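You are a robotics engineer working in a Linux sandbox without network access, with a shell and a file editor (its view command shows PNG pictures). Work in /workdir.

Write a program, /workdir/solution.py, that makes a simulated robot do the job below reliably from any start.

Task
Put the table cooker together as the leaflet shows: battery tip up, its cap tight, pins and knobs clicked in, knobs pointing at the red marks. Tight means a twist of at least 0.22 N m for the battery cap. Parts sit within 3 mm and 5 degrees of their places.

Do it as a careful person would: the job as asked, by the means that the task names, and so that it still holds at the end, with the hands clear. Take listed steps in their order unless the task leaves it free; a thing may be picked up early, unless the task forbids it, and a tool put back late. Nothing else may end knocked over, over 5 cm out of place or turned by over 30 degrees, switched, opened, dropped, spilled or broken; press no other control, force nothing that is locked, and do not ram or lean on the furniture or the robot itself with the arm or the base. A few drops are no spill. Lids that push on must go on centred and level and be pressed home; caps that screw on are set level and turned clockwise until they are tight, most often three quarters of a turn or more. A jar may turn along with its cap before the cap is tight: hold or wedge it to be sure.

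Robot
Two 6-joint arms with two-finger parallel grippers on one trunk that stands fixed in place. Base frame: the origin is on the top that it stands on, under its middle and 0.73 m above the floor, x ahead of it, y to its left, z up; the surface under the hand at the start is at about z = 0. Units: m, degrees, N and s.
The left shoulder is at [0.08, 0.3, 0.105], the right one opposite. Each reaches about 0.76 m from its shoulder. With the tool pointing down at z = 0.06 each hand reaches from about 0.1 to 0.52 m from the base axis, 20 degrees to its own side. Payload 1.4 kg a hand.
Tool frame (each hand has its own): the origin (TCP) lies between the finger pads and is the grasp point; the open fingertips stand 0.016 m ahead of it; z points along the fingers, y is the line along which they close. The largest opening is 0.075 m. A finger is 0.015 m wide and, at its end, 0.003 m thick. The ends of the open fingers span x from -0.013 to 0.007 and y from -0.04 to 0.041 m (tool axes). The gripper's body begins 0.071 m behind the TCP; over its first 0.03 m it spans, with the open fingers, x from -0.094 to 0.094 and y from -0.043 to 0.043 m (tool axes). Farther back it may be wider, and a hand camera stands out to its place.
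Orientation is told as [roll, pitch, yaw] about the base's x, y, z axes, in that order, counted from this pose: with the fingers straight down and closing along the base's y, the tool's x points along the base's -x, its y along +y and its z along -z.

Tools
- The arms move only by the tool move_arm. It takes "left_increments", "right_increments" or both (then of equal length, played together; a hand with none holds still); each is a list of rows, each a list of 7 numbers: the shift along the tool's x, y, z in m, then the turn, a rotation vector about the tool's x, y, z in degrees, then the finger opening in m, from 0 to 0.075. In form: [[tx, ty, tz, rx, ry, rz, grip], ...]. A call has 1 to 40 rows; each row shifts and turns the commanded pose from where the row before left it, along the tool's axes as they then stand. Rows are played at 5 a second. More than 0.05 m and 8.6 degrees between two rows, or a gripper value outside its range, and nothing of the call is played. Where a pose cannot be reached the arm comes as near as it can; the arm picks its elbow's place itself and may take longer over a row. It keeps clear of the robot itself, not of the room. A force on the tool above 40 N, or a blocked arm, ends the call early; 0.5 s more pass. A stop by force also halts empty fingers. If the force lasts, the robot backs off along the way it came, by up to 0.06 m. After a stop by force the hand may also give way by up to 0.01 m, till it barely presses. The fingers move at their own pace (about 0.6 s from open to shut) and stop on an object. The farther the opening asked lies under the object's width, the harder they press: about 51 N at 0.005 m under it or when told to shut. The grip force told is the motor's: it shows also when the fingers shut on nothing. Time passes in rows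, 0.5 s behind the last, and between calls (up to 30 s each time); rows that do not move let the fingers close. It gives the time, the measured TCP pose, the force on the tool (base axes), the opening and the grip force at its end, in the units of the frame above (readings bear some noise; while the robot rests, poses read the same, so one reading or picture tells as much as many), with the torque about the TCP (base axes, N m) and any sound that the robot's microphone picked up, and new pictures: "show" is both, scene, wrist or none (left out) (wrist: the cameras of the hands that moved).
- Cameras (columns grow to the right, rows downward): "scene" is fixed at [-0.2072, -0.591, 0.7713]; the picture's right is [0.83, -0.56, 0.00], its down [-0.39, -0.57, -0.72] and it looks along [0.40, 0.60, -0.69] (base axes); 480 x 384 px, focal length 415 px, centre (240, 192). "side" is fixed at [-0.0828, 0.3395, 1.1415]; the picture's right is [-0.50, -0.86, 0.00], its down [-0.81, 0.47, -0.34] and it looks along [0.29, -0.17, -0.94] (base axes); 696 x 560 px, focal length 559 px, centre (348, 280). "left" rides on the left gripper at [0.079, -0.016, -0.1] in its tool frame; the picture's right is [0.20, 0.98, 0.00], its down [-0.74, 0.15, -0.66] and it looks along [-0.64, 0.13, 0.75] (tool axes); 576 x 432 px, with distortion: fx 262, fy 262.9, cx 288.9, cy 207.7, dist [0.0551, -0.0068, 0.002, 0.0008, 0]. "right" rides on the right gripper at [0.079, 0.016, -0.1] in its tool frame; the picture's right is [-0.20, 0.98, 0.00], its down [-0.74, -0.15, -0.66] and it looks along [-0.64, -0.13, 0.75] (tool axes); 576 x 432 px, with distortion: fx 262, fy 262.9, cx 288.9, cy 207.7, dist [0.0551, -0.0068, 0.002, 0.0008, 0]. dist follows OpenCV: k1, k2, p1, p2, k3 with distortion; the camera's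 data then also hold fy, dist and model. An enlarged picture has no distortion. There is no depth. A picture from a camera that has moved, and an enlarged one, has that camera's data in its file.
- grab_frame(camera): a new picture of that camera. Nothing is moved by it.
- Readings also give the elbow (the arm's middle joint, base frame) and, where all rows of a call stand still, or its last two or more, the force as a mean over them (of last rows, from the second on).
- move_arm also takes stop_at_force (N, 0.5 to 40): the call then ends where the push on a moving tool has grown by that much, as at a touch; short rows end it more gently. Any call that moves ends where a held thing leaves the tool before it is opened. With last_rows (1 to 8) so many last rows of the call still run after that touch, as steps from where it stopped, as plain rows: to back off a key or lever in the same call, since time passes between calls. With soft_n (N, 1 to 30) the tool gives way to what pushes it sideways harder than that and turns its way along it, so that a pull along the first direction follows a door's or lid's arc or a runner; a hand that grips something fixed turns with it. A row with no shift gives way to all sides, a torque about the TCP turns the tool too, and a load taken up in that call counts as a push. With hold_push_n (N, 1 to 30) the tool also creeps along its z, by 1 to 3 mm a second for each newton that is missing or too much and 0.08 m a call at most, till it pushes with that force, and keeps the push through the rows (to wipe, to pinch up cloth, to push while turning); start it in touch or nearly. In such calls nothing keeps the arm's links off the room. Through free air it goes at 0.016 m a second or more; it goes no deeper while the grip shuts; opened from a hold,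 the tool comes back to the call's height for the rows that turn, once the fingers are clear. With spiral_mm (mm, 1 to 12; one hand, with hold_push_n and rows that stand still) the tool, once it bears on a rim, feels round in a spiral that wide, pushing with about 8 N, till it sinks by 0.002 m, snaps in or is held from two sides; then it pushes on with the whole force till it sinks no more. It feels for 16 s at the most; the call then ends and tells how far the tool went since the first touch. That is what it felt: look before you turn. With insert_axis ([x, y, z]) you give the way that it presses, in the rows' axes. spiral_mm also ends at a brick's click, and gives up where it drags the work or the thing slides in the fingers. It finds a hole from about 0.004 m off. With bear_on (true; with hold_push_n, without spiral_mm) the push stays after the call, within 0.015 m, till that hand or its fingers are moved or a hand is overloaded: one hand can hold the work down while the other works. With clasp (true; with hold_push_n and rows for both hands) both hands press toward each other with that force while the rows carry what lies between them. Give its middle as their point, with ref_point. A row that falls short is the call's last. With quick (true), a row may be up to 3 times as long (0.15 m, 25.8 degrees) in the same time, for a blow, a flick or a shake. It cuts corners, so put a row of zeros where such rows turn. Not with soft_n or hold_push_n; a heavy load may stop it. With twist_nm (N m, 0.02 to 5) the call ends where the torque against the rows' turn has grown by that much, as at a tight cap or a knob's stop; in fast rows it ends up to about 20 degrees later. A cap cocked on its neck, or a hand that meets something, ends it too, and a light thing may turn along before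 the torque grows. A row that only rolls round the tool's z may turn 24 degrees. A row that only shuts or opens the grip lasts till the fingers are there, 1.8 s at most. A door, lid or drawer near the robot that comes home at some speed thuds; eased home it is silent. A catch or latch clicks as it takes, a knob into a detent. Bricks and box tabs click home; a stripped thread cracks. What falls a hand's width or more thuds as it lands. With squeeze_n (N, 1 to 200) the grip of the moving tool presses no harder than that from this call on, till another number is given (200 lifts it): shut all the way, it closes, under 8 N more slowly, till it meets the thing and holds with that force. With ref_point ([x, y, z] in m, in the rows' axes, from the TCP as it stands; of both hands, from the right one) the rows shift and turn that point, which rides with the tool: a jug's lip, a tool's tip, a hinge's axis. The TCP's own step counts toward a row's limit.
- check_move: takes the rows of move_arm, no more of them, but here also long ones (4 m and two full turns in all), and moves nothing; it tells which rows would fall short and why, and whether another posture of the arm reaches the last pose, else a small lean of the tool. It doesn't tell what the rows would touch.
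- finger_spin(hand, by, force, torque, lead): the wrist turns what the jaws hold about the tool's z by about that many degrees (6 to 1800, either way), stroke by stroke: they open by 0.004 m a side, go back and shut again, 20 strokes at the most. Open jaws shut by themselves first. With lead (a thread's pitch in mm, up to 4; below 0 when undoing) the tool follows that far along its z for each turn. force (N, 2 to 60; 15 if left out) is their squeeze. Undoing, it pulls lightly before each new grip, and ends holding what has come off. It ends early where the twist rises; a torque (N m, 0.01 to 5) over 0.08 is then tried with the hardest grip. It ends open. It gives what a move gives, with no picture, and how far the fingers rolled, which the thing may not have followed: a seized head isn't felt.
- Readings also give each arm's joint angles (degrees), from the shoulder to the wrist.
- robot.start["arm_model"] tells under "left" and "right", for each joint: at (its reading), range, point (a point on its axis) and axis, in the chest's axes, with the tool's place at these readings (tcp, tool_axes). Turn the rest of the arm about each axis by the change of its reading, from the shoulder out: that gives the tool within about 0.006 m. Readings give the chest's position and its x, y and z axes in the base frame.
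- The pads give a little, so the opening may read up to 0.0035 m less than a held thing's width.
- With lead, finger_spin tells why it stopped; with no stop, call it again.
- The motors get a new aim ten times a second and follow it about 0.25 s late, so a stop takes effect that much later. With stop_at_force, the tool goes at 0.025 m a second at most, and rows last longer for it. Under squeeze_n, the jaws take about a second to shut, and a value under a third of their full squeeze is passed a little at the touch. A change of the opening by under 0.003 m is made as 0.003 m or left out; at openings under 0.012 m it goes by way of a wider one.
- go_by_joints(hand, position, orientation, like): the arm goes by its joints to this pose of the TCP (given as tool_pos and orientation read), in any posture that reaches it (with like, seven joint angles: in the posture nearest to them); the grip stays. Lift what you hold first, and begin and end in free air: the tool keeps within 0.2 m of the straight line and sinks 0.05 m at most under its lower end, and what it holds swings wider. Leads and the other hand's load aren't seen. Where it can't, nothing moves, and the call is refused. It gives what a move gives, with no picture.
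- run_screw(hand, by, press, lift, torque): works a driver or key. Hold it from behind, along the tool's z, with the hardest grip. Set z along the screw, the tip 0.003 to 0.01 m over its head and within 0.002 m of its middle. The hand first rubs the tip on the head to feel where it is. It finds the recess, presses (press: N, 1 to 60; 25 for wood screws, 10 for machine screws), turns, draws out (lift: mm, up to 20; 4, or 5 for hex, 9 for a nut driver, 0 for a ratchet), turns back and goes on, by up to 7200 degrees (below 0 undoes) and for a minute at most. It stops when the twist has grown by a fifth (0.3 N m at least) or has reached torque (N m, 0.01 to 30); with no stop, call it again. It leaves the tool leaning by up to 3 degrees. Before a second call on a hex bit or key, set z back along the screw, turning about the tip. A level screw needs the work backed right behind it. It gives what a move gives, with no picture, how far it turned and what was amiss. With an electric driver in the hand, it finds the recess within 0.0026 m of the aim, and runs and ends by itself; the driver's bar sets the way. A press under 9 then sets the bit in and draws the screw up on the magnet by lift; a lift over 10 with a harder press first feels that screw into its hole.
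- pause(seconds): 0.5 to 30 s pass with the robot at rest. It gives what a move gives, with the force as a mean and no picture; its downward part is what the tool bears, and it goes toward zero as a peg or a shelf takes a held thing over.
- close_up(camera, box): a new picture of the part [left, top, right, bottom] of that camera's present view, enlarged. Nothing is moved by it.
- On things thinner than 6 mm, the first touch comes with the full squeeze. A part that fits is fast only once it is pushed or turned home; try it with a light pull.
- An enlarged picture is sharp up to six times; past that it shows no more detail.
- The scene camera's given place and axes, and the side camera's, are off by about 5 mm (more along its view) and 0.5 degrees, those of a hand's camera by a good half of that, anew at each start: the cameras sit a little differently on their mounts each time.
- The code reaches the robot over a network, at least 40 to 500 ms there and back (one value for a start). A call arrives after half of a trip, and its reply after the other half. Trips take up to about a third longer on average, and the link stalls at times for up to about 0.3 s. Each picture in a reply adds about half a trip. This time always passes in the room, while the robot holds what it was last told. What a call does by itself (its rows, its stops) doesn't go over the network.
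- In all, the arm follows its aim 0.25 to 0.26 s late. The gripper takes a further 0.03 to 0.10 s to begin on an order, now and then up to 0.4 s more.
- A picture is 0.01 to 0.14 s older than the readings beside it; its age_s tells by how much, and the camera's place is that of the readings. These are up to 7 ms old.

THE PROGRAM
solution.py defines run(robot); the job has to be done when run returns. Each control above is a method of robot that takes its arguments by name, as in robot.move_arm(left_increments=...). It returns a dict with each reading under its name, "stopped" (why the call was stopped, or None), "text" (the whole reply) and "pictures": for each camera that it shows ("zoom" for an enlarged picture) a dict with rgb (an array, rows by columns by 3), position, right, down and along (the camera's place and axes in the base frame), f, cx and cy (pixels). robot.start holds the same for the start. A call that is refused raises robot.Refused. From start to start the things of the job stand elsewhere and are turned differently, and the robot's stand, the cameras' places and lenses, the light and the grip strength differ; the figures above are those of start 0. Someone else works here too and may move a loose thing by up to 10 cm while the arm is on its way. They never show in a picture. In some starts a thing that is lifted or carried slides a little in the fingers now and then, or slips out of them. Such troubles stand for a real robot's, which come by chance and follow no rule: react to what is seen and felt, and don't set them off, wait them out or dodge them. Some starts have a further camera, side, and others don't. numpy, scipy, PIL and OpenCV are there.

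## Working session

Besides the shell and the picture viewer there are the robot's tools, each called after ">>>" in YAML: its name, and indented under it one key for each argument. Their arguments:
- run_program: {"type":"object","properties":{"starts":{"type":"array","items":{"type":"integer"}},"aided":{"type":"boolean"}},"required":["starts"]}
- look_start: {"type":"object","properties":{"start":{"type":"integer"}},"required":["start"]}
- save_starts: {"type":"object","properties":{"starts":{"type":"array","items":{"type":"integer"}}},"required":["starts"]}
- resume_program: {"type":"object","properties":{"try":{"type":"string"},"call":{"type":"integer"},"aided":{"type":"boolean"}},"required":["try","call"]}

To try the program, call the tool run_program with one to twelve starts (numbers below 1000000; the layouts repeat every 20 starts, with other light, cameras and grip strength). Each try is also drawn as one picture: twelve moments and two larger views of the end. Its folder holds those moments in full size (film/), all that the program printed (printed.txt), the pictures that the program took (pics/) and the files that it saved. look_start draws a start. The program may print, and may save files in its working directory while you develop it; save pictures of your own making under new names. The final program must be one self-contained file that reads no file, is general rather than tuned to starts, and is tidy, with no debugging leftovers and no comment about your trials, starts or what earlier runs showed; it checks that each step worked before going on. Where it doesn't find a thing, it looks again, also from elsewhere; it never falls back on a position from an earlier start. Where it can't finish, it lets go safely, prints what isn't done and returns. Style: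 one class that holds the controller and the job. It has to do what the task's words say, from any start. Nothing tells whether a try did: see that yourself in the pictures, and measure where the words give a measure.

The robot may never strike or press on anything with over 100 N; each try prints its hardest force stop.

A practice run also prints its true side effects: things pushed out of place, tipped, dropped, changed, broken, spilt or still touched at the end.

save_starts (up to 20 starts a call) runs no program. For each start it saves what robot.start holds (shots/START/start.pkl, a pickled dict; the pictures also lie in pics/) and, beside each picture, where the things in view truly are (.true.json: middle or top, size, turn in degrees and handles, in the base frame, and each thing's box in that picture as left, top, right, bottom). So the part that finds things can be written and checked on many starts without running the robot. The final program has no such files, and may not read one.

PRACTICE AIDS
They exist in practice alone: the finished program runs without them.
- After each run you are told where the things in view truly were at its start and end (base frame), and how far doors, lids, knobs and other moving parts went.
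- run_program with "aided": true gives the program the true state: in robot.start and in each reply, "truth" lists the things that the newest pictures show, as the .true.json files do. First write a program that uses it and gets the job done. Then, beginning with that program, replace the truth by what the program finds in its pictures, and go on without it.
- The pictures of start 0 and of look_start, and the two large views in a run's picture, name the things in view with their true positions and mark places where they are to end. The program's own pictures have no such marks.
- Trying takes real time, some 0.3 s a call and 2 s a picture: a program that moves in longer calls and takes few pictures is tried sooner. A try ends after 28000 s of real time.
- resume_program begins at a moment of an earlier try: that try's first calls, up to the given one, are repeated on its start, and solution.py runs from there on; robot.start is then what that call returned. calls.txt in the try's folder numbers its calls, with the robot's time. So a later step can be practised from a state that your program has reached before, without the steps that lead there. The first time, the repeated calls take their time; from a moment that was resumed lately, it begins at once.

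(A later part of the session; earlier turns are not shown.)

```bash
cd /workdir/dev; cat src/5_colour.py; cat src/8_search.py
```

```text
COLOURS = ('wood', 'light', 'dark', 'brass', 'copper', 'red', 'blue', 'brown')


def shades(view):
    """Brightness, redness and blueness of each pixel."""
    tones = np.log(cv2.GaussianBlur(view.rgb.astype(np.float32), (0, 0), 1) + 4)
    return np.stack([tones.mean(2), tones[..., 0] - tones[..., 1], tones[..., 2] - tones[..., 1]], -1)


def wood_shade(views):
    """The shade of the table top as one camera shows it."""
    S = np.vstack([shades(view)[::4, ::4].reshape(-1, 3) for view in views])
    return np.median(S[(S[:, 0] > 3.8) & (abs(S[:, 1] - .3) < .18) & (abs(S[:, 2] + .5) < .28)], 0)


def colours(view):
    """For each pixel its index in COLOURS, judged against the table top."""
    if view.labels is None:
        bright, red, blue = np.moveaxis(shades(view) - view.wood, -1, 0)
        warm = red + .55 * blue
        wood = ((abs(blue) < .12) & (abs(warm) < .06) & (bright > -.8)).astype(np.float32)
        window = (int(.35 * view.f[0]) | 1,) * 2
        bright = bright - cv2.blur(bright * wood, window) / (cv2.blur(wood, window) + .003)
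        view.labels = np.select(
            [(warm > .3) & (blue > -.6 * warm + .2), (warm > .15) & (red > .22), (blue < -.3) & (warm < -.1),
             blue > .6, (bright < -.35) & (blue > .14), blue > .16, warm > .055],
            [5, 4, 3, 6, 2, 1, 7]).astype(np.uint8)
    return view.labels


def colour_at(view, pixels):
    u, v = np.moveaxis(np.clip(pixels, 0, view.size - 1).astype(int), -1, 0)
    return colours(view)[v, u]


def corners(solids, T):
    return apply(T, list(product(*zip(*bounds(solids)))))


def likeness(view, solids, T, scenery=()):
    """How well the picture's colours match solids at T, from 0 to 1."""
    frame = project(view, apply(inv(view.T), corners(solids, T)))
    low, high = np.maximum(frame.min(0) - 3, 0), np.minimum(frame.max(0) + 3, view.size)
    if (high - low).min() < 4:
        return 0
    pixels = np.stack(np.meshgrid(*np.linspace(low, high, 44).T), -1).reshape(-1, 2)
    eye, ends = view.T[:3, 3], apply(view.T, 2 * unproject(view, pixels))
    hits = [cast(S, apply(inv(U), eye), (ends - eye) @ U[:3, :3]) for S, U in [(solids, T), *scenery]]
    depths, which = np.array([t for t, _ in hits]), hits[0][1]
    wanted = np.array([COLOURS.index(s.colour) if s.colour else -1 for s in solids] + [-1])[which]
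    own, bare = (wanted >= 0) & (depths.argmin(0) == 0), depths.min(0) == 1
    if own.sum() < 20:
        return 0
    found = colour_at(view, pixels)
    spill = (found[bare] == np.bincount(wanted[own]).argmax()).sum()
    return (found == wanted)[own].sum() / (own.sum() + spill)


def right_way_up(view, kind, T):
    """A pose, turned end for end if it is the crown's and the picture shows its flame slots at its foot."""
    if kind != 'crown':
        return T
    eye, middle = apply(inv(T), view.T[:3, 3]), pose(p=middle_of(kind))
    angles, heights = np.arctan2(eye[1], eye[0]) + np.linspace(-55, 55, 45) * DEG, np.r_[4.5:10, 12.5:18][:, None]
    wall = np.stack(np.broadcast_arrays(13 * np.cos(angles), 13 * np.sin(angles), heights), -1) * MM
    bands = sample(shades(view)[..., 0], project(view, apply(inv(view.T) @ T, wall))).reshape(2, 6, -1).mean(1)
    foot, top = abs(np.diff(bands, 2)).mean(1)
    return T @ middle @ turn(0, np.pi) @ inv(middle) if foot > 1.5 * top + .005 else T


def unexplained(view, solids, scenery, cell):
    """Weights for the cells of a picture: high near colours of the solids, less where the scenery accounts for them."""
    wanted = [COLOURS.index(s.colour) for s in solids if s.colour]
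    shape = edge_fields(view, cell)[0].shape
    pixels = (np.indices(shape)[::-1].reshape(2, -1).T + .5) * cell
    eye, ends = view.T[:3, 3], apply(view.T, 2 * unproject(view, pixels))
    nearest, known = np.ones(len(ends)), np.zeros(len(ends), bool)
    for S, U in scenery:
        depth, which = cast(S, apply(inv(U), eye), (ends - eye) @ U[:3, :3])
        alike = np.array([COLOURS.index(s.colour or 'dark') in wanted for s in S])[which]
        known, nearest = np.where(depth < nearest, alike, known), np.minimum(depth, nearest)
    known = cv2.dilate(known.reshape(shape).astype(np.float32), np.ones((3, 3)))
    weights = np.isin(colour_at(view, pixels), wanted).reshape(shape) * (1 - .6 * known)
    return np.maximum(cv2.dilate(cv2.morphologyEx(weights, cv2.MORPH_OPEN, np.ones((2, 2))), np.ones((5, 5))), .15)


def best_find(view, kind, finds, scenery, benefit):
    """Among fits of a part that are none of its known twins, the best by edges, colours and how much of it shows."""
    solids = SHAPES[kind]
    finds = [found for found in finds if found.share
             and all(apart(kind, twin, found.T, .018, 15 * DEG) for shape, twin in scenery if shape is solids)]
    for found in finds:
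        found.kind, shown = kind, found.share / max(other.share for other in finds)
        found.merit = found.score * np.sqrt(max(likeness(view, solids, found.T, scenery), benefit)) * shown ** .35
    return max(finds, key=lambda found: found.merit, default=Record(kind=kind, T=np.eye(4), score=0, merit=0))


def blobs(view, mask):
    """Middle, least and greatest width of each patch of the mask that has wood around it."""
    mask = cv2.morphologyEx(mask.astype(np.uint8), cv2.MORPH_OPEN, np.ones((2, 2)))
    found = []
    for contour in cv2.findContours(cv2.dilate(mask, np.ones((3, 3))), cv2.RETR_CCOMP, cv2.CHAIN_APPROX_NONE)[0]:
        pixels = contour[:, 0] + .5
        if -cv2.contourArea(contour, True) < 35:
            continue
        outward = pixels - pixels.mean(0)
        around = pixels + 4 * outward / (norm(outward, axis=1)[:, None] + 1e-9)
        bare = ((colour_at(view, around) == 0) & inside(view, around)).mean()
        (x, y), sides, _ = cv2.minAreaRect((on_level(view, pixels, 8 * MM)[:, :2] / MM).astype(np.float32))
        centre, sides = np.array([x, y, 8]) * MM, np.sort(sides) * MM
        away = norm(centre - view.T[:3, 3])
        if bare > .2 and away < min(.6, 1.7 * view.T[2, 3]):
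            found.append(Record(centre=centre, width=sides[0] - 1.5 * away / view.f[0], length=sides[1], bare=bare))
    return found


def grid(xs, ys, step, z=0):
    x, y = np.meshgrid(np.arange(*xs, step), np.arange(*ys, step), indexing='ij')
    return np.stack([x, y, np.full_like(x, z)], -1)


def spot_large(view, solids, count=4):
    """Likely poses of a big flat-topped thing, from its top's outline and colour."""
    step, top = 4 * MM, solids[0]
    pixels = project(view, apply(inv(view.T), cells := grid((-.1, .75), (-.3, .85), step, top.high[2])))
    shown = inside(view, pixels, 2).astype(np.float32)
    tones = cv2.GaussianBlur(sample(smoothed(view, .7), pixels), (0, 0), 1.2)
    gx, gy = cv2.Sobel(tones, -1, 0, 1) / 8, cv2.Sobel(tones, -1, 1, 0) / 8
    xx, yy, xy = (gx * gx).sum(2), (gy * gy).sum(2), (gx * gy).sum(2)
    fields = [shown * g / (xx + yy + .02 ** 2) for g in (xx - yy, 2 * xy)]
    fields.append(shown * (colour_at(view, pixels) == COLOURS.index(top.colour)))
    middle = (top.low + top.high) / 2 * [1, 1, 0]
    points, tangents, _ = outline(solids, middle + 9 * Z + MM * X, step / 2)
    fill = grid(*np.c_[top.low, top.high][:2], step).reshape(-1, 3)
    r, found = int(norm(top.high - middle) / step) + 3, []
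    for R in turn(2, np.arange(-180, 180, 4) * DEG):
        a, b = apply(R, tangents)[:, :2].T
        scores = 0
        for field, where, value in zip(fields, (points, points, fill), (b * b - a * a, -2 * a * b, .5)):
            kernel = np.zeros((2 * r + 1,) * 2, np.float32)
            np.add.at(kernel, tuple((apply(R, where - middle)[:, :2] / step + r + .5).astype(int).T),
                      value / len(where))
            scores = scores + cv2.filter2D(field, -1, kernel, borderType=cv2.BORDER_CONSTANT)
        best = np.unravel_index(scores.argmax(), scores.shape)
        found.append((scores[best], shift(*cells[best][:2]) @ R @ pose(p=-middle)))
    chosen = []
    for _, T in sorted(found, key=lambda f: -f[0]):
        if all(norm(offset(U, T) * [30, 30, 30, 0, 0, 4]) > 1 for U in chosen):
            chosen.append(T)
    return chosen[:count]


def ball_gap(balls, others):
    """Distance of each ball from the nearest of the others."""
    gap = box_distance((others[:, :3] - others[:, 3:]).min(0), (others[:, :3] + others[:, 3:]).max(0), balls[:, :3])
    near = gap < .08
    gap[near] = (norm(balls[near, None, :3] - others[:, :3], axis=2) - others[:, 3]).min(1)
    return gap - balls[:, 3]


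def clear_of_balls(balls, points, eye):
    """Which points no ball hides from the eye."""
    rays, centres = points - eye, balls[:, :3] - eye
    length, along = (rays * rays).sum(1)[:, None], rays @ centres.T
    t = np.clip(along / length, 0, 1)
    return ((centres * centres).sum(1) - 2 * t * along + t * t * length > balls[:, 3] ** 2).all(1)


    # ------------------------------------------------------------ finding the things

    def open_table(self, view, screened=True):
        """Mask of the pixels in which nothing that is known hides the table."""
        pixels = grid((1.5, view.size[0]), (1.5, view.size[1]), 3)[..., :2]
        points = on_level(view, pixels, 3 * MM).reshape(-1, 3)
        free = apply(inv(self.room.T), points)[:, 0] > (-TABLE_DEPTH if self.room.screens else -.74)
        free[free] = self.visible(view.arm, view.reading + view.arm.zero, points[free], screened=screened)
        free = cv2.erode(free.reshape(pixels.shape[:2]).T.astype(np.uint8), np.ones((3, 3)))
        return cv2.resize(free, view.size, interpolation=cv2.INTER_NEAREST)

    def add_to_chart(self, view):
        """Enter a wide view in the chart of the table; tells how sharply it shows each cell, and which are wood."""
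        rays = CELLS - view.T[:3, 3]
        pixels = project(view, rays @ view.T[:3, :3])
        shown = inside(view, pixels, 4) & (sample(self.open_table(view, False), pixels) > 0)
        sharpness = shown * -rays[..., 2] / norm(rays, axis=2) ** 3 * .3 ** 2
        wood, blue = colour_at(view, pixels) == 0, sample(shades(view)[..., 2], pixels) - view.wood[2]
        self.chart += sharpness[..., None] ** 2 * np.stack([np.ones_like(blue), wood, blue], -1)
        return sharpness, wood

    def redraw_chart(self):
        """Chart all wide views anew; tells which cells are still worth a look."""
        self.chart[:], interest = 0, 1
        for view in self.wide_views:
            view.T = forward(view.arm.root, view.reading + view.arm.zero) @ view.arm.mount
            sharpness, wood = self.add_to_chart(view)
            interest = interest * np.exp(-3 * sharpness * cv2.erode(wood.astype(np.uint8), np.ones((3, 3))))
        return interest

    def measure_room(self):
        """Find the walls and the leaflets in the chart."""
        weight = self.chart[..., 0] + 1e-9
        corner = find_corner(self.chart[..., 2] / weight, weight > 1e-4)
        if corner is not None:
            paper = np.where(weight > 1e-4, 1 - self.chart[..., 1] / weight, .8)
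            self.room.T, self.room.screens = corner, WALLS + find_leaflets(paper, corner, self.cooker.T)

    def measure_clutter(self):
        """For each cell, the distance to what stands on the table and is no part of the job."""
        self.redraw_chart()
        self.measure_room()
        self.room.solids = self.room.screens or self.room.solids
        weight, wood, _ = np.moveaxis(self.chart, -1, 0)
        strange, cells = (weight > .01) & (wood < .15 * weight), CELLS.reshape(-1, 3)
        for solids, T in [(self.room.solids, self.room.T)] + [(SHAPES[t.kind], t.T) for t in self.things()]:
            strange &= (distance(solids, apply(inv(T), cells)) > .022).reshape(strange.shape)
        # Beyond the outermost part, whatever was not seen to be bare may hold another job's things.
        outermost = min(corners(SHAPES[thing.kind], thing.T)[:, 1].min() for thing in self.things())
        strange |= ((CELLS[..., 1] < outermost - .025) & (wood < .6 * weight + 1e-4)
                    & (norm((CELLS - self.right.root[:3, 3])[..., :2], axis=2) > .17))
        strange &= CELLS[..., 0] > self.room.T[0, 3] - TABLE_DEPTH
        strange = cv2.morphologyEx(strange.astype(np.uint8), cv2.MORPH_OPEN, np.ones((4, 4)))
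        self.clutter = (np.minimum(cv2.distanceTransform(1 - strange, cv2.DIST_L2, 5), 99) - 1) * 5 * MM

    def missing(self):
        return [part for part in self.parts if part.T is None]

    def survey(self):
        """Find the walls, the rack, all parts and what else stands about."""
        interest = self.redraw_chart()
        self.measure_room()
        self.search(interest + .02, self.parts, 36)
        self.measure_clutter()
        self.wide_views, self.headroom = [], HEADROOM

    def search(self, interest, wanted, count):
        """Go through so many views, the most promising first, until the wanted parts are found."""
        arm, self.examined = self.left if self.parked(self.right) else self.right, []
        for _ in range(count):
            if self.room.screens and all(part.T is not None for part in wanted):
                return
            x, y, _ = np.moveaxis(CELLS @ self.room.T[:3, :3] - self.room.T[:3, 3] @ self.room.T[:3, :3], -1, 0)
            worth = interest / (1 + (norm(CELLS - self.cooker.T[:3, 3], axis=2) / .6) ** 8)
            worth *= (x < 0) & (y < 0) & (x > -TABLE_DEPTH) if self.room.screens else 1
            arm, q = self.best_view(worth, arm)
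            if not self.visit(arm, q):
                continue
            view = self.wide_view(arm)
            sharpness, wood = self.add_to_chart(view)
            if self.clutter is None:
                self.measure_room()
            self.name_blobs(view)
            if self.clutter is not None:
                self.search_patches(view, *wanted)
            interest = interest * np.exp(-np.where(wood, 3, .8) * np.minimum(sharpness, 1))

    def best_view(self, worth, busy):
        """The arm and posture that show the most of the cells that are worth a look."""
        cells = CELLS.reshape(-1, 3)
        cells = cells[self.random.choice(len(cells), 1500, p=worth.ravel() / worth.sum())] + 2 * MM * Z
        cells = cells[in_sight([(SHAPES[t.kind], t.T) for t in self.things()] + [(BASE_PLATES, np.eye(4))]
                               + [(self.room.screens, self.room.T)], cells, 9 * Z)][:250]
        options = []
        for arm in self.arms:
            for q, eye in zip(*self.viewpoints(arm, cells, .2, .45, 45, 25)):
                rays = cells - eye[:3, 3]
                gain = self.visible(arm, q, cells) @ np.minimum(-rays[:, 2] ** 3 / norm(rays, axis=1) ** 5 * .1, 1)
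                options.append((gain * (1 if arm is busy else .6), arm, q))
        return max(options, key=lambda option: option[0])[1:]

    def name_blobs(self, view):
        """Take a closer look at the unknown patches of colour that may be missing parts."""
        labels, found = np.where(self.open_table(view), colours(view), 0), []
        if self.rack.T is None and (labels == COLOURS.index('brown')).sum() > 300:
            self.find_rack(view)
        for group in (['brass', 'blue'], ['copper', 'red'], ['dark'], ['light'], ['light', 'dark']):
            for blob in blobs(view, np.isin(labels, [COLOURS.index(c) for c in group])):
                blob.kinds = {kind for kind, (colour, width) in LOOKS.items() if colour in group
                              and .7 * width < blob.width < 1.3 * width + 7 * MM and blob.length < 1.5 * width + .06}
                found.append(blob)
        for blob in sorted(found, key=lambda blob: -blob.bare):
            wanted = blob.kinds & {part.kind for part in self.missing()}
            earlier = [seen_in is view for place, kinds, seen_in in self.examined
                       if wanted <= kinds and norm(place - blob.centre) < .3 * blob.width + 8 * MM]
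            if wanted and not any(earlier) and len(earlier) < 3:
                box = blob.centre + (.6 * blob.length + .015) * np.vstack([np.eye(3), -np.eye(3)])
                found = self.identify(self.picture(view.arm, box), blob.centre, blob.kinds)
                self.examined.append((blob.centre, set(LOOKS) if found else blob.kinds, view))
                if found:
                    self.note(found.kind, laid_down(found.kind, found.T), found.merit)

    def note(self, kind, T, merit):
        """Enter a find; of two finds in one place the better one stands."""
        for thing in self.things():
            if overlap(thing, Record(kind=kind, T=T)):
                if thing.done or thing.merit > merit:
                    return
                thing.T = None
        for part in [part for part in self.missing() if part.kind == kind][:1]:
            part.T, part.merit = T, merit

    def find_rack(self, view):
        """Enter the rack if the picture shows it with a rest in each of its slots."""
        rough = self.find_large(view, FULL_RACK, .5)
        if rough.score < .3:
            return
        starts, hand = rough.T @ shift(np.arange(-1, 2) * RACK_PITCH), self.scenery(view.arm)[-1:]
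        close = self.picture(view.arm, np.vstack([corners(FULL_RACK, T) for T in starts]))
        finds = [fit(close, FULL_RACK, T, upright(T), spread((9, 9, 2), (.7, .7, 4)), hand, (7, 5, 3, 2, 1.3, 1))
                 for T in starts]
        for found in finds:
            scenery = hand + [(SHAPES['rack'], found.T)]
            found.filled = min(likeness(close, SHAPES['pot rest'], T, scenery) for T in found.T @ RACK_SLOTS)
        found = max(finds, key=lambda f: f.score + f.filled)
        if found.score > .5 and found.filled > .38:
            self.rack.T = upright(found.T)
            for part in self.things([self.cooker, self.rack]):
                part.T = None if overlap(part, self.rack) else part.T
            for T in self.rack.T @ RACK_SLOTS:
                self.note('pot rest', T, 1)

    def identify(self, view, centre, kinds):
        """Which of the kinds of part lies at the centre, and how."""
        pixel, finds = project(view, apply(inv(view.T), centre)), []
        scenery = self.scenery(view.arm, [part for part in self.parts if part.kind in LOOKS and not part.done])
        for kind in sorted(kinds):
            middles = apply(poses := lying_poses(kind), middle_of(kind)[None])[:, 0]
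            guesses = [pose(p=on_level(view, pixel, middle[2]) - middle) @ T for T, middle in zip(poses, middles)]
            reach = .1 * LOOKS[kind][1] + .012
            finds.append(self.match(view, kind, guesses, reach, scenery, first_sight=True))
        best = max(finds, key=lambda found: found.merit)
        whole = inside(view, project(view, apply(inv(view.T) @ best.T, SKINS[best.kind][:, :3]))).mean()
        return best if best.merit > (.6 if best.kind in PINS else .52) and whole > .75 else None

    def match(self, view, kind, guesses, reach, scenery, doubt=None, first_sight=False):
        """The best fit of a part within reach of the guessed poses; by default it rests at their height."""
        solids, middle, eye = SHAPES[kind], middle_of(kind), view.T[:3, 3]
        scale = view.f[0] / norm(apply(guesses[0], middle) - eye)
        widths = np.maximum((7, 5, 3, 2, 1.5, 1.3), scale * (.35 if kind == 'cap' else .15) * MM)
        starts = [(score, T, guess) for guess in guesses
                  for score, T in slide(view, solids, guess, reach * scale, scenery, count=1 + (len(guesses) < 3))]
        finds = []
        for _, T, guess in sorted(starts, key=lambda start: -start[0])[:4 + len(guesses) // 16]:
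            old, ray = apply(guess, middle), apply(T, middle) - eye
            if doubt is None:
                T = pose(p=eye + ray * (old - eye)[2] / ray[2] - old) @ guess
                slack = spread((10, 10, 8 if first_sight and kind in PINS else 2.5), (.7, .7, 15),
                               inv(T) @ pose(p=apply(T, middle)))
                slack += spread(0, (3, 3, 0), pose(p=middle)) * (kind in PINS)
                finds.append(fit(view, solids, T, T, slack, scenery, widths))
            else:
                finds.append(fit(view, solids, pose(p=eye + ray - old) @ guess, guess, doubt, scenery, widths))
            finds[-1].T = unturned(kind, finds[-1].T, guess)
        return best_find(view, kind, finds, scenery, 0 if first_sight else .6)


    # ------------------------------------------------------------ finding a lost part

    def find_again(self, part):
        """Look for a part that is not where it was, first round its last place, then farther and farther off."""
        last = (self.cooker.T if part.last is None else part.last)[:3, 3]
        self.headroom, self.hints = HIGH_HEADROOM, []
        for radius, count in ((0, 2), (.06, 4), (.11, 8), (.4, 25)):
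            for point in last + radius * turn(2, np.linspace(0, 2 * np.pi, 6)[:5 if radius else 2])[:, :3, 0]:
                if part.T is None and (not radius or self.over_cooker(point, .02)):
                    self.search_round(part, point)
            self.search(np.exp(-norm((CELLS - last)[..., :2], axis=2) / (.06 + radius)) + 1e-3, [part], count)
        self.headroom = HEADROOM
        if part.T is None:
            raise LookupError(f'the {part.name} is nowhere to be seen')

    def over_cooker(self, point, margin):
        return distance(SHAPES['cooker'], apply(inv(self.cooker.T), np.r_[point[:2], TOP * MM][None]))[0] < margin

    def search_round(self, part, point):
        """Look for a lost part round a point, whether it is in a seat or has fallen."""
        kind, spot = part.kind, np.r_[point[:2], .08 if self.over_cooker(point, .02) else .02]
        cloud = spot + grid((-.05, .051), (-.05, .051), .02).reshape(-1, 3) * (1.8 if kind in BIG else 1)
        if not (arm := self.look_at(cloud)):
            return
        view = self.picture(arm, np.vstack([cloud + side * size_of(kind) / 2 for side in (*np.eye(3), *-np.eye(3))]))
        if seats := [T for T in self.seats_for(part) if norm((T[:3, 3] - spot)[:2]) < .06]:
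            self.consider(part, self.match(view, kind, seats, .012, self.scenery(arm), spread(5, 4), True), .58)
        if part.T is None:
            self.consider(part, self.match_fallen(view, kind, spot, .07 + .3 * size_of(kind)), .68)

    def seats_for(self, part):
        return [site.T for site in self.stages(part)] if part.kind == 'pot rest' else [self.seat_of(part)]

    def consider(self, part, found, good):
        """Take a fit for a lost part if it is a good one, or a fair one with which an earlier view agrees."""
        if found.merit > .5:
            place = apply(found.T, middle_of(part.kind))
            agreed = any(norm(place - hint) < .012 and then is not self.reply for hint, then in self.hints)
            if found.merit > good or agreed:
                seats = (T for T in self.seats_for(part) if not apart(part.kind, T, found.T, .012, 7 * DEG))
                part.T = next(seats, laid_down(part.kind, found.T))
            self.hints.append((place, self.reply))

    def search_patches(self, view, part):
        """Take a closer look at the unknown patches of a lost part's colour."""
        size, colour = size_of(part.kind), COLOURS.index(LOOKS.get(part.kind, ['dark'])[0])
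        for blob in blobs(view, self.open_table(view) & (colours(view) == colour)):
            if (part.T is None and .4 * size < blob.length < 1.5 * size + .03 and blob.width > 4 * MM
                    and on_chart(self.clutter, blob.centre[None])[0] > 0):
                box = blob.centre + (.7 * size + .02) * np.vstack([np.eye(3), -np.eye(3)])
                close = self.picture(view.arm, box)
                self.consider(part, self.match_fallen(close, part.kind, blob.centre, .02 + .4 * size), .68)

    def match_fallen(self, view, kind, spot, reach):
        """The best fit of a part that may lie in any way within reach of a spot, on the table or on the cooker."""
        scenery = self.scenery(view.arm)
        solids, hand, middle = SHAPES[kind], scenery[-1:], pose(p=middle_of(kind))
        over = self.over_cooker(spot, reach)
        levels = [0] if not over else [0, 56, 72, 88] if kind in BIG else [10, 65]
        scale = view.f[0] / norm(np.r_[spot[:2], over * TOP * MM + .02] - view.T[:3, 3])
        cell = int(np.clip(scale * size_of(kind) / 24, 3, 7))
        guesses, finds = np.vstack([shift(*spot[:2], level * MM) @ fallen_poses(kind) for level in levels]), []
        weights = unexplained(view, solids, scenery, cell)
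        for reach, count in ((reach, 24), (.025, 8), (.025, 8), (.025, 8)):
            starts = [start for T in guesses if not edge_on(kind, T, view.T[:3, 3])
                      for start in slide(view, solids, T, reach * scale, hand, cell, 1, weights)]
            for _, T in sorted(starts, key=lambda start: -start[0])[:count]:
                T = fit(view, solids, T, T, spread(20, 8, middle), hand, (2 * cell, 1.4 * cell, cell), 10).T
                finds.append(fit(view, solids, T, T, spread(20, 8, middle), scenery, (cell, 3, 2, 1.3)))
            finds = [found for found in finds if found.share > .3 and not edge_on(kind, found.T, view.T[:3, 3])]
            steps = self.random.normal(size=(120, 6)) * [.012, .012, .012, .1, .1, .25]
            guesses = nudge(best_find(view, kind, finds, scenery, 0).T @ middle, steps) @ inv(middle)
        best = best_find(view, kind, [found for found in finds if self.is_borne(kind, found.T)], scenery, 0)
        best.T = right_way_up(view, kind, best.T) if best.merit else best.T
        return best

    def is_borne(self, kind, T):
        """Whether a part at T would about touch the table or a thing, and neither float nor be sunk in it."""
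        points = apply(T, SKINS[kind][:, :3])
        return abs(np.minimum(points[:, 2], self.room_at(points)).min()) < .012
```

```bash
cd /workdir/dev; cat src/3_shapes.py; cat fal.py
```

```text
# ---------------------------------------------------------------- the things

TOP, RACK_TOP = 56, 18.7
COPPER_SOCKET, WHITE_SOCKET = (-26, 26), (-26, -26)
NECK, TIMER, GAS = (66.1, -137), (-4, -137), (-62, -137)
LEDGES = [(-76, -96), (-35, -105), (30, -105), (76, -92), (-33, -155), (30, -153), (-77, 70), (77, 70)]


def cooker_shape():
    """Origin on the table under the burner, x toward the gas inlet."""
    solids = [block(slab((-100, 100), (-177, 93), (8, TOP), 14, 1.5), 'light'),
              turned(tube(0, 46, TOP, TOP + 5, 1.55), 'light'),
              turned(tube(0, 6.9, TOP + 5, TOP + 30.8, 1.2), 'brass'),
              turned(tube(17.1, 19.45, TOP, TOP + 9.2, .45), 'dark', NECK)]
    for at, colour in ((COPPER_SOCKET, 'copper'), (WHITE_SOCKET, 'light')):
        solids.append(turned(tube(3.05, 6.95, TOP + 5, TOP + 15, .8, .85), colour, at))
    for x, y in (TIMER, GAS):
        solids += [turned(tube(0, 11, TOP, TOP + 4, 1), 'light', (x, y)),
                   turned(tube(0, 3.9, TOP + 4, TOP + 21.9, .8), 'brass', (x, y)),
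                   patch([(x + 23.1, y), (x + 29.1, y - 4.8), (x + 29.1, y + 4.8)], TOP, 'red')]
    return solids


def guard_shape():
    solids = [turned(tube(66.4, 70.5, 0, 22), 'dark')]
    for T in turn(2, np.arange(4) * np.pi / 2):
        slot = apply(T, box((53.6, 66.2), (-3.35, 3.35), (0, 0)))
        solids += [block(apply(T, box((50, 66.9), (-7.5, 7.5), (0, 22))), 'dark'),
                   patch(slot[:, :2], 22, 'dark')]
    return solids


def rest_shape():
    """Origin under the tenon, x along the arm."""
    side = plate([(-9, 16), (9, 16), (9, 43), (29, 49.2), (29, 56), (-6, 56), (-11, 51)], 3, .6)
    leg, arm = [block(np.vstack(side[i]), 'dark') for i in ([0, 1, 2, 5, 6], [2, 3, 4, 5])]
    tenon = block(np.vstack(plate([(-5, 0), (5, 0), (6, 1), (6, 16.6), (-6, 16.6), (-6, 1)], 3, .6)), 'dark')
    keep_edges(tenon, tenon.edges[:, :2, 2].min(1) < 2 * MM)
    return joined(leg, arm) + [tenon]


def knob_shape(colour):
    """x along the white stripe."""
    return [turned(tube(0, 16, 0, 11.7, .9), colour), turned(tube(0, 15.2, 11.7, 13.7, .5, 0, .5), colour),
            block(box((-14.8, 14.8), (-4.5, 4.5), (11.6, 26.7), 1.45), colour),
            patch(list(product((2.9, 13.65), (-1.4, 1.4))), 26.7, 'light')]


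def pin_shape(colour, tip, length):
    return [turned([(0, 0), (2.2, 0), (3, .8), (3, 9), (0, 9)], None),
            turned(tube(0, 5.5, 9, 29.2, .8, 0, .8), colour), turned(tube(0, tip, 29.2, length), None)]


SHAPES = {
    'cooker': cooker_shape(),
    'rack': [block(slab((-154.7, 79.2), (-47.3, 16.5), (0, RACK_TOP), 5.5, .85), 'brown')],
    'drip pan': [turned([(47.15, 0), (73.1, 0), (73.1, 9.6), (79.5, 18), (78.2, 18), (72.4, 9.6),
                         (72.4, 1.3), (47.15, 1.3)], 'light')],
    'copper pin': pin_shape('copper', 2.4, 36.8),
    'white pin': pin_shape('light', 1, 34.8),
    'burner head': [turned([(7.45, 0), (27, 0), (28, 1), (28, 15), (27, 16), (20, 16), (20, 19.3),
                            (19.3, 20), (17.7, 20), (17, 19.3), (17, 16), (8.45, 16), (7.45, 15)], 'light')],
    'flame ring': [turned(tube(20.3, 28.8, 0, 12, .85, .85, .9), 'brass')],
    'crown': [turned(tube(7.45, 13, 0, 22, .8, .8, .8), 'brass')],
    'ring cover': [turned([(18.5, 5), (28, 5), (29.5, 6.5), (29.5, 10.5), (28, 12), (18.5, 12), (17, 10.5),
                           (17, 6.5)], 'dark'), turned(tube(17, 19.5, 0, 5), 'dark')],
    'crown cover': [turned(tube(0, 14.5, 6, 14, 1.5, 0, 1.5), 'dark'), turned(tube(0, 6.75, 0, 6), 'dark')],
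    'wind guard': guard_shape(),
    'pot rest': rest_shape(),
    'battery': [turned(tube(0, 16.5, 0, 41.6), 'blue'), turned(tube(0, 16.5, 41.6, 58.5, .5), 'brass'),
                turned(tube(0, 4.5, 58.5, 61), None)],
    'cap': [turned(tube(0, 23.05, 0, 18, .9), 'dark')],
    'collar': [turned(tube(11.55, 22, 0, 8, 1.8), 'light', smooth=(2, 3))],
    'black knob': knob_shape('dark'),
    'red knob': knob_shape('red'),
}
HALF_TURNS = turn(2, np.array([0, np.pi]))
RACK_PITCH = 38 * MM
RACK_SLOTS = shift((np.arange(4) - 1.5) * RACK_PITCH, -1.5 * MM, 4 * MM) @ turn(2, -np.pi / 2)
GUARD_SLOTS = turn(2, np.arange(4) * np.pi / 2) @ shift(-60 * MM, 0, 6.7 * MM)
FULL_RACK = SHAPES['rack'] + [solid for T in RACK_SLOTS for solid in moved(SHAPES['pot rest'], T)]

# The leaflet's steps: each part with its seat on the cooker (x, y, z in mm, and its turn in degrees).
STEPS = [('drip pan', 0, 0, TOP, 0), ('copper pin', *COPPER_SOCKET, 62, 0), ('white pin', *WHITE_SOCKET, 62, 0),
         ('burner head', 0, 0, 61, 0), ('flame ring', 0, 0, 77, 0), ('crown', 0, 0, 77, 0),
         ('ring cover', 0, 0, 84, 0), ('crown cover', 0, 0, 93, 0), ('wind guard', 0, 0, 57.3, 45),
         *[('pot rest', -60 * np.cos(a * DEG), -60 * np.sin(a * DEG), 64, a) for a in (45, 135, -135, -45)],
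         ('battery', *NECK, 13.5, 0), ('cap', *NECK, 64, 0), ('collar', *TIMER, TOP, 0), ('collar', *GAS, TOP, 0),
         ('black knob', *GAS, 64.5, 0), ('red knob', *TIMER, 64.5, 0)]
PINS, KNOBS = ('copper pin', 'white pin'), ('black knob', 'red knob')
BIG, LOOSE = ('drip pan', 'wind guard'), ('drip pan', 'wind guard', 'pot rest')
TURN_STEP = {'wind guard': 90, 'pot rest': 360, 'black knob': 360, 'red knob': 360}


def symmetries(kind, T):
    """The poses that leave a part as it is at T."""
    step = TURN_STEP.get(kind, 10)
    return T @ turn(2, np.arange(0, 360, step) * DEG)


def unturned(kind, T, like):
    """The pose T of a round part, turned about its own axis as little as may be from another pose."""
    return T if kind in TURN_STEP else pose((swing(like[:3, 2], T[:3, 2]) @ like)[:3, :3], T[:3, 3])


def apart(kind, A, B, length, angle):
    """Whether two poses of a part differ by more than a length or an angle."""
    middle = pose(p=middle_of(kind))
    error = offset(A @ middle, unturned(kind, B, A) @ middle)
    return norm(error[:3]) > length or norm(error[3:]) > angle


def sits_right(kind, seat, T):
    """Whether a part that is measured at T is in its seat, with no side of it riding up."""
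    slack = 1.6 if kind in ('battery', 'cap') else 1
    riding = norm(np.cross(seat[:3, 2], T[:3, 2])) * np.ptp(SKINS[kind][:, 0]) / 2
    angle = 2.7 if kind == 'wind guard' else 4 * slack
    return riding < slack * 2.3 * MM and not apart(kind, seat, T, slack * 2.7 * MM, angle * DEG)


def overlap(first, second):
    """Whether two things cannot both be where they are said to be; a pin may lie in a part of another colour."""
    kinds = {first.kind, second.kind}
    if kinds & set(PINS) and kinds <= set(LOOKS) and LOOKS[first.kind][0] != LOOKS[second.kind][0]:
        return False
    depths = [distance(SHAPES[a.kind], apply(inv(a.T) @ b.T, middle_of(b.kind)[None]))[0]
              for a, b in ((first, second), (second, first))]
    return min(depths) < -MM or first.kind == second.kind and norm((first.T - second.T)[:3, 3]) < .02


def lying_poses(kind):
    """The ways in which a loose part lies on the table."""
    if kind in PINS:
        heading, slope = np.array(list(product(range(0, 360, 20), (0, 22, -22)))).T * DEG
        return (shift(z=5.5 * MM + abs(slope) * .012) @ turn(2, heading) @ turn(1, np.pi / 2 + slope)
                @ pose(p=-middle_of(kind)))
    if kind == 'pot rest':
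        heading, side = np.array(list(product(range(0, 360, 15), (90, -90)))).T * DEG
        return shift(z=3 * MM) @ turn(2, heading) @ turn(0, side) @ pose(p=-middle_of(kind))
    return turn(2, np.arange(0, 360 if kind in KNOBS else 90 if kind == 'wind guard' else 1, 15) * DEG)


def on_table(kind, poses):
    """Poses of a part, each moved up or down until its lowest point is at z = 0."""
    return shift(z=-apply(poses, SKINS[kind][:, :3])[..., 2].min(-1)) @ poses


def fallen_poses(kind):
    """The ways in which a fallen part may lie or lean on the table, its middle over the origin."""
    step, most = (9, 54) if kind in BIG else (20, 180 if kind in (*PINS, *KNOBS, 'pot rest', 'crown cover') else 100)
    leans = np.array([(lean, way) for lean in np.arange(0, most + 1, step) * DEG
                      for way in np.linspace(0, 2 * np.pi, int(360 / step * np.sin(lean)) + 1, endpoint=False)])
    leans = turn(2, leans[:, 1]) @ turn(0, leans[:, 0]) @ turn(2, -leans[:, 1])
    spins = {'pot rest': range(0, 360, 20), 'wind guard': range(0, 90, 18), **dict.fromkeys(KNOBS, range(0, 180, 36))}
    poses = np.vstack(leans[:, None] @ turn(2, np.radians(spins.get(kind, [0]))))
    return on_table(kind, poses @ pose(p=-middle_of(kind)))


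def tipping_angle(kind):
    return np.arctan2(LOOKS[kind][1] / 2, middle_of(kind)[2])


def leaning_poses(kind):
    """The ways in which a round part may be let go on the table, to fall on its foot or else on its side."""
    leans = *np.linspace(0, .75 * tipping_angle(kind), 4) / DEG, 90, 115
    spins = range(0, 360, 30) if kind in KNOBS else [0]
    heading, lean, spin = np.radians(list(product(range(0, 360, 15), leans, spins))).T
    return on_table(kind, turn(2, heading) @ turn(1, lean) @ turn(2, spin) @ pose(p=-middle_of(kind)))


def lean_cost(kind, T):
    """A cost for letting a round part go at a lean, which grows as it gets likelier to fall over."""
    lean = np.arccos(min(T[2, 2], 1))
    return 3 * (lean > DEG) + 3 * lean + 14 * min(lean / tipping_angle(kind), 1) ** 3


def toppled(kind, T):
    return kind in ROUND_GRIPS and T[2, 2] < .7


def edge_on(kind, T, eye):
    """Whether a part is a pot rest that shows the eye little more than its edge."""
    ray = apply(inv(T), eye) - middle_of(kind)
    return kind == 'pot rest' and abs(ray[1]) < .35 * norm(ray)


def look_alikes(kind, T):
    """A pose, and the one end for end if the part looks much the same that way."""
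    middle = pose(p=middle_of(kind))
    if kind in KNOBS or kind in PINS and T[2, 2] < .7:
        return [T, T @ middle @ turn(2 if kind in KNOBS else 0, np.pi) @ inv(middle)]
    return [T]


def middle_of(kind):
    return np.mean(bounds(SHAPES[kind]), 0)


def size_of(kind):
    return np.ptp(bounds(SHAPES[kind]), axis=0).max()


def laid_down(kind, T):
    """A measured pose, set right by the table, the rack or the cooker's top if the part lies on it."""
    low, middle = apply(T, SKINS[kind][:, :3])[:, 2].min(), apply(T, middle_of(kind))
    level = (0 if low < .012 else RACK_TOP if low < .04 else TOP) * MM
    up = T[:3, 1] * np.sign(T[2, 1]) if kind == 'pot rest' else T[:3, 2]
    if level and abs(low - level) > 3 * MM or kind not in PINS and up[2] < np.cos(5 * DEG):
        return on_table(kind, T) if kind in ROUND_GRIPS and not level else T
    if kind == 'pot rest':
        return shift(*middle[:2], level + 3 * MM) @ swing(up, Z) @ pose(T[:3, :3]) @ pose(p=-middle_of(kind))
    if kind not in PINS:
        return upright(T, level)
    heading, slope = np.arctan2(T[1, 2], T[0, 2]), -np.arcsin(T[2, 2])
    if abs(slope) < 8 * DEG:
        middle[2], slope = level + 5.5 * MM, 0
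    return pose(p=middle) @ turn(2, heading) @ turn(1, np.pi / 2 + slope) @ pose(p=-middle_of(kind))


# The main colour and the width of each kind of loose part.
LOOKS = {kind: (SHAPES[kind][1 if kind in PINS else 0].colour, np.ptp(bounds(SHAPES[kind]), axis=0)[0])
         for kind, *_ in STEPS if kind != 'pot rest'}

# For each kind: at what heights over its seat it starts to engage and counts as in (mm), and its first push home (N).
FITS = {'drip pan': (15, 4.5, 0), 'copper pin': (9, 10.5, 23), 'white pin': (9, 10.5, 23), 'burner head': (26, 4, 0),
        'flame ring': (4, 2.5, 0), 'crown': (10, 4, 0), 'ring cover': (5, 3, 0), 'crown cover': (6, 3, 0),
        'wind guard': (17, 4.5, 0), 'pot rest': (16, 5, 0), 'battery': (52.5, 16, 0), 'cap': (2, 3.5, 0),
        'collar': (5, 2.5, 0), 'black knob': (13.5, 9, 28), 'red knob': (13.5, 9, 28)}
CAP_TWIST, CAP_TURNS, CAP_PITCH = .3, 4, 2 * MM
# Where a part that is held up is tried next: toward the camera, and across that way.
PROBES = np.array([(sign * x, sign * y, 0) for x, y in ((1.6, 0), (.8, 1.4), (-.8, 1.4), (3.2, 0), (2.4, 1.4),
                                                        (-2.4, 1.4)) for sign in (1, -1)] + [(0, 0, 0)]) * MM


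def clear_height(kind):
    """From what height over its seat a part is clear of all that it passes on its way in."""
    return {'drip pan': 23, 'wind guard': 45}.get(kind, FITS[kind][0]) * MM


# For each round kind: the height of the finger tips on it, and its width there (mm).
ROUND_GRIPS = {'burner head': (5, 56), 'flame ring': (2.5, 57.6), 'crown': (14.5, 26), 'ring cover': (4, 59),
               'crown cover': (4, 29), 'battery': (51, 33), 'cap': (5, 46), 'collar': (1.3, 44),
               'black knob': (2.5, 32), 'red knob': (2.5, 32)}
# These kinds are better held so much deeper, and then let go that far above their seats (mm).
DEEPER = {'crown': 4.5, 'battery': 7, 'wind guard': 5}


def pinch(frame, tilt, width, cost=0., lead=1., gap=9, drop=0):
    """A grasp that closes along a frame's y with the finger tips at its origin, tilted camera side down."""
    corner = lead * 3.5 * np.clip(tilt / 30, -1, 1)
    rise = bool(lead) * (6.3 - abs(corner)) * np.sin(abs(tilt) * DEG) - drop
    T = frame @ shift(z=rise * MM) @ DOWN @ turn(1, -tilt * DEG) @ shift((.7 - corner) * MM, 0, -16 * MM)
    return Record(T=T, width=width * MM, opening=min((width + 2 * gap) * MM, OPEN), cost=cost,
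                  release=max(width + 7, 12.1) * MM, drop=drop * MM)


def across(frame, tilt, depth, width, cost, gap):
    """A grasp from the side on a rod along a frame's z, which the fingers' corners pass by a depth."""
    slant = np.cos(tilt * DEG)
    tips = shift(np.sign(tilt) * (depth - 6.3 * abs(slant)) * MM, 0, -4.5 * slant * MM)
    return pinch(frame @ tips, tilt, width, cost, 0, gap)


def grasps_of(kind):
    """The ways to hold a part, as tool poses in its frame."""
    tilts = 0, 10, -10, 20, -20, 30, -30, 38, -38, 44, -44, 50
    depths = [(DEEPER[kind], 0), (0, 3)] if kind in DEEPER else [(0, 0)]
    if kind in ROUND_GRIPS:
        (tips, width), best = ROUND_GRIPS[kind], 15 if kind == 'battery' else 0
        return [pinch(R @ shift(z=tips * MM), tilt, width, cost + ((tilt - best) / 25) ** 2, drop=drop)
                for tilt in tilts for drop, cost in depths
                for R in turn(2, np.arange(0, 360 if kind in KNOBS else 1, 15) * DEG)]
    if kind == 'drip pan':
        flare = shift(0, 72.5 * MM, 7.8 * MM) @ turn(0, -27 * DEG)
        return [pinch(flare @ R, tilt, 2.5, (tilt / 20) ** 2, gap=7) for tilt in (0, 12, -12) for R in HALF_TURNS]
    if kind == 'wind guard':
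        walls = turn(2, np.radians([25, 45, 65])) @ shift(0, 68.4 * MM, 15.5 * MM)
        return [pinch(wall @ R, tilt, 4.3, cost + (tilt / 25) ** 2, gap=3.9, drop=drop)
                for tilt in tilts for drop, cost in depths for wall in walls for R in HALF_TURNS]
    if kind == 'pot rest':
        return ([pinch(shift(z=32 * MM) @ R, tilt, 6, (tilt / 40) ** 2, gap=7)
                 for tilt in (*range(-40, 51, 10), -7, -4, -2, 2, 5) for R in HALF_TURNS]
                + [across(turn(2, np.pi / 2) @ R @ shift(z=30 * MM), tilt, depth, 18.8, cost, 6) for R in HALF_TURNS
                   for depth, cost in ((6, 8), (1.8, 9)) for tilt in (-40, -45, -50, -55, -70, -90, -110, 70, 90)])
    length = 2 * middle_of(kind)[2] / MM
    ends = shift(z=length / 2 * MM) @ turn(0, np.pi / 2) @ HALF_TURNS
    return ([across(shift(z=19 * MM), tilt, depth, 11, cost, gap)
             for depth, gap, cost, sizes in ((4.3, 5, 0, (35, 40, 45, 50, 60, 70, 80, 90, 100, 110, 120, 135)),
                                             (2.5, 3.5, 6, (55, 70, 90, 110)))
             for size in sizes for tilt in (size, -size)]
            + [pinch(T @ shift(x * MM, 0, -3.5 * MM), 0, length, 2, gap=6) for x in (-2.5, 2.5) for T in ends])


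def righting_grasps(kind):
    """The ways to hold a round part that has toppled: across its width, from any side."""
    waist = shift(z=min(middle_of(kind)[2], SHAPES[kind][0].high[2] - 2 * MM))
    return [across(waist @ R, tilt, 4.5, ROUND_GRIPS[kind][1], 0, 8) for tilt in range(-174, 175, 12)
            for R in turn(2, np.arange(0, 360 if kind in KNOBS else 1, 20) * DEG)]


GRASPS = {kind: grasps_of(kind) for kind in FITS}


def bite(hold):
    """How far the finger tips reach past the axis of a pin that is held across."""
    outward = np.cross(hold[:3, 2], Y)
    return ((np.array([(-7, 0, 16), (5.6, 0, 16)]) * MM - hold[:3, 3]) @ outward * np.sign(outward[2])).max()


# A finger's section at three heights: z, back x, front x, inner face (back, front), thickness.
FINGER = np.array([(16, -7, 5.6, 0, 0, 2.54), (-10.85, -28.3, 6, .4, -.3, 7.1),
                   (-55.5, -72.2, 5.7, 3.9, 2.5, 25.9)])
PALM = block(box((-95, 8), (-45, 45), (-100, -62)))


def finger_shapes(opening):
    """The two fingers in the tool frame."""
    levels = np.array([[(front, b, z), (front, thick, z), (back, a, z), (back, thick * (1 if z > 0 else .8), z)]
                       for z, back, front, a, b, thick in FINGER]) + Y * opening / 2 / MM
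    solids = [block(np.vstack(levels[k:k + 2]) * [1, sign, 1], creases=False) for sign in (1, -1) for k in (0, 1)]
    for s in solids:
        heights = s.edges[:, :2, 2]
        keep_edges(s, (np.ptp(heights, axis=1) > MM) | (heights[:, 0] > 0))
    return solids


def beads(start, end, radius):
    """A row of balls (x, y, z, radius), given in mm."""
    count = int(norm(np.subtract(end, start)) / max(.8 * radius, 3)) + 2
    return np.c_[np.linspace(start, end, count), np.full(count, radius)] * MM


def finger_balls():
    rows = []
    for z in (14.8, 12, 9, 5.5, 2, -2, -7, -13, -20, -28, -37, -47, -57):
        _, back, front, _, inner, outer = [np.interp(-z, -FINGER[:, 0], column) for column in FINGER.T]
        r = (outer - inner) / 2
        rows.append(beads((back + r, inner + r, z), (front - r, inner + r, z), r))
    return np.vstack(rows)


FINGER_BALLS = finger_balls()
LINK_BALLS = [beads((0, 0, -70), (15, 0, 5), 48),
              beads((70, 0, 0), (264, 0, 0), 44),
              np.vstack([beads((0, 0, 0), (40, 0, 50), 42), beads((70, 0, 42), (252, 0, 0), 38)]),
              np.vstack([beads((0, 0, 50), (0, 0, 0), 38), beads((40, 0, 0), (78, 0, 0), 38)]),
              np.vstack([beads((-44, 0, -170), (-44, 0, -115), 36), beads((-10, 0, -150), (75, 0, -125), 16),
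                         beads((86, -14, -108), (86, 14, -108), 22)]
                        + [beads((-80, y, -82), (-8, y, -82), 23) for y in (-27, 0, 27)])]


def hand_balls(opening):
    finger = FINGER_BALLS + [0, opening / 2, 0, 0]
    return np.vstack([finger, finger * [1, -1, 1, 1], LINK_BALLS[-1]])


def skin(solids, step=5 * MM):
    """Balls of no size along the edges of a shape."""
    points = np.vstack([outline(solids, eye, step)[0] for eye in (Z + .01 * X, .01 * X - Z)])
    points = points[np.unique((points / step).round(), axis=0, return_index=True)[1]]
    return np.c_[points, np.zeros(len(points))]


SKINS = {kind: skin(solids) for kind, solids in SHAPES.items()}


def place_balls(T, balls):
    centres = apply(T, balls[:, :3])
    return np.concatenate([centres, np.broadcast_to(balls[:, 3:], centres.shape[:-1] + (1,))], -1)


def finger_room(kind, T, tools, opening):
    """For tool poses at a part, how near the open fingers come to it on their way up or down."""
    ways = raised(tools[:, None], np.linspace(0, .024, 7))
    balls = place_balls(inv(T) @ ways, hand_balls(opening)[:2 * len(FINGER_BALLS)]).reshape(-1, 4)
    return (distance(SHAPES[kind], balls[:, :3]) - balls[:, 3]).reshape(len(tools), -1).min(1)


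# What the robot keeps apart by itself: turret, upper arm and forearm from the hand, and base plate from the fingers.
INNER_BALLS = [np.array([(14, 33, -108, 46), (14, -33, -108, 46), (23, 0, 0, 42), (3, 0, -32, 42)]) * MM,
               beads((16, 0, 13), (220, 0, 13), 52), LINK_BALLS[2][:-2] - [0, 0, 0, 4 * MM]]
OUTER_BALLS = np.array([(x, sign * y, z, r) for sign in (1, -1) for x, y, z, r in (
    (82, 17, -114, 18), (-2, 52, -60, 13), (-77, 52, -65, 14), (-40, 10, -63, 54), (3, 47, -24, 4),
    (-12, 39, -149, 24), (-44, 0, -160, 36))]) * MM
PLATE_ENDS, FINGER_ENDS = np.array([[(x, y, z, r), (x, -y, z, r)]
                                    for x, y, z, r in ((-3, 87, -75, 47), (-7, 53, 3, 3))]) * MM


def own_gap(q):
    """For postures, the least gap between the hand and the rest of its own arm."""
    def least_gap(outer, inner):
        spans = norm(outer[:, :, None, :3] - inner[:, None, :, :3], axis=3)
        return (spans - outer[..., 3:] - inner[:, None, :, 3]).min((1, 2))

    *frames, tool = links(np.eye(4), q)
    inner = np.concatenate([place_balls(T, balls) for T, balls in zip(frames, INNER_BALLS)], 1)
    return np.minimum(least_gap(place_balls(tool, OUTER_BALLS), inner),
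                      least_gap(place_balls(tool, FINGER_ENDS), PLATE_ENDS[None]))
import sys,os;sys.path.insert(0,'/workdir/dev');os.chdir('/tmp')
from debug import *
from show import sheet
"""fal.py RUN s:n:index[:reach] ...: match_fallen on snapshots"""
I=[]
for a in sys.argv[2:]:
    s,n,i,*r=a.split(':');j,v=snap(f'{sys.argv[1]}*start{s}',int(n));p=j.parts[int(i)];p.T=None;j.hints=[];j.FITS=False;v.arm=j.left if v.arm.side=='left' else j.right
    lev=TOP*MM;spot=on_level(v,v.size/2,lev+.02)
    if distance(SHAPES['cooker'],apply(inv(j.cooker.T),(spot-.02*Z)[None]))[0]>.03: spot=on_level(v,v.size/2,.02)
    if len(r)>1: spot=np.r_[float(r[1]),float(r[2]),0]*MM
    t=time.process_time();f=j.match_fallen(v,p.kind,spot,float(r[0])*MM if r else .07)
    print(a,p.kind,f'merit {f.merit:.2f} score {f.score:.2f} share {getattr(f,"share",0):.2f}',P(f.T),(apply(f.T,middle_of(p.kind))*1e3).round(),f'cpu {time.process_time()-t:.0f}',flush=True)
    I.append(draw(v,SHAPES[p.kind],f.T,j.scenery(v.arm),px=5))
w=576 if len(I)<7 else 432
sheet(I,'/tmp/a.png',min(len(I),1750//w),(w,w*3//4))
```

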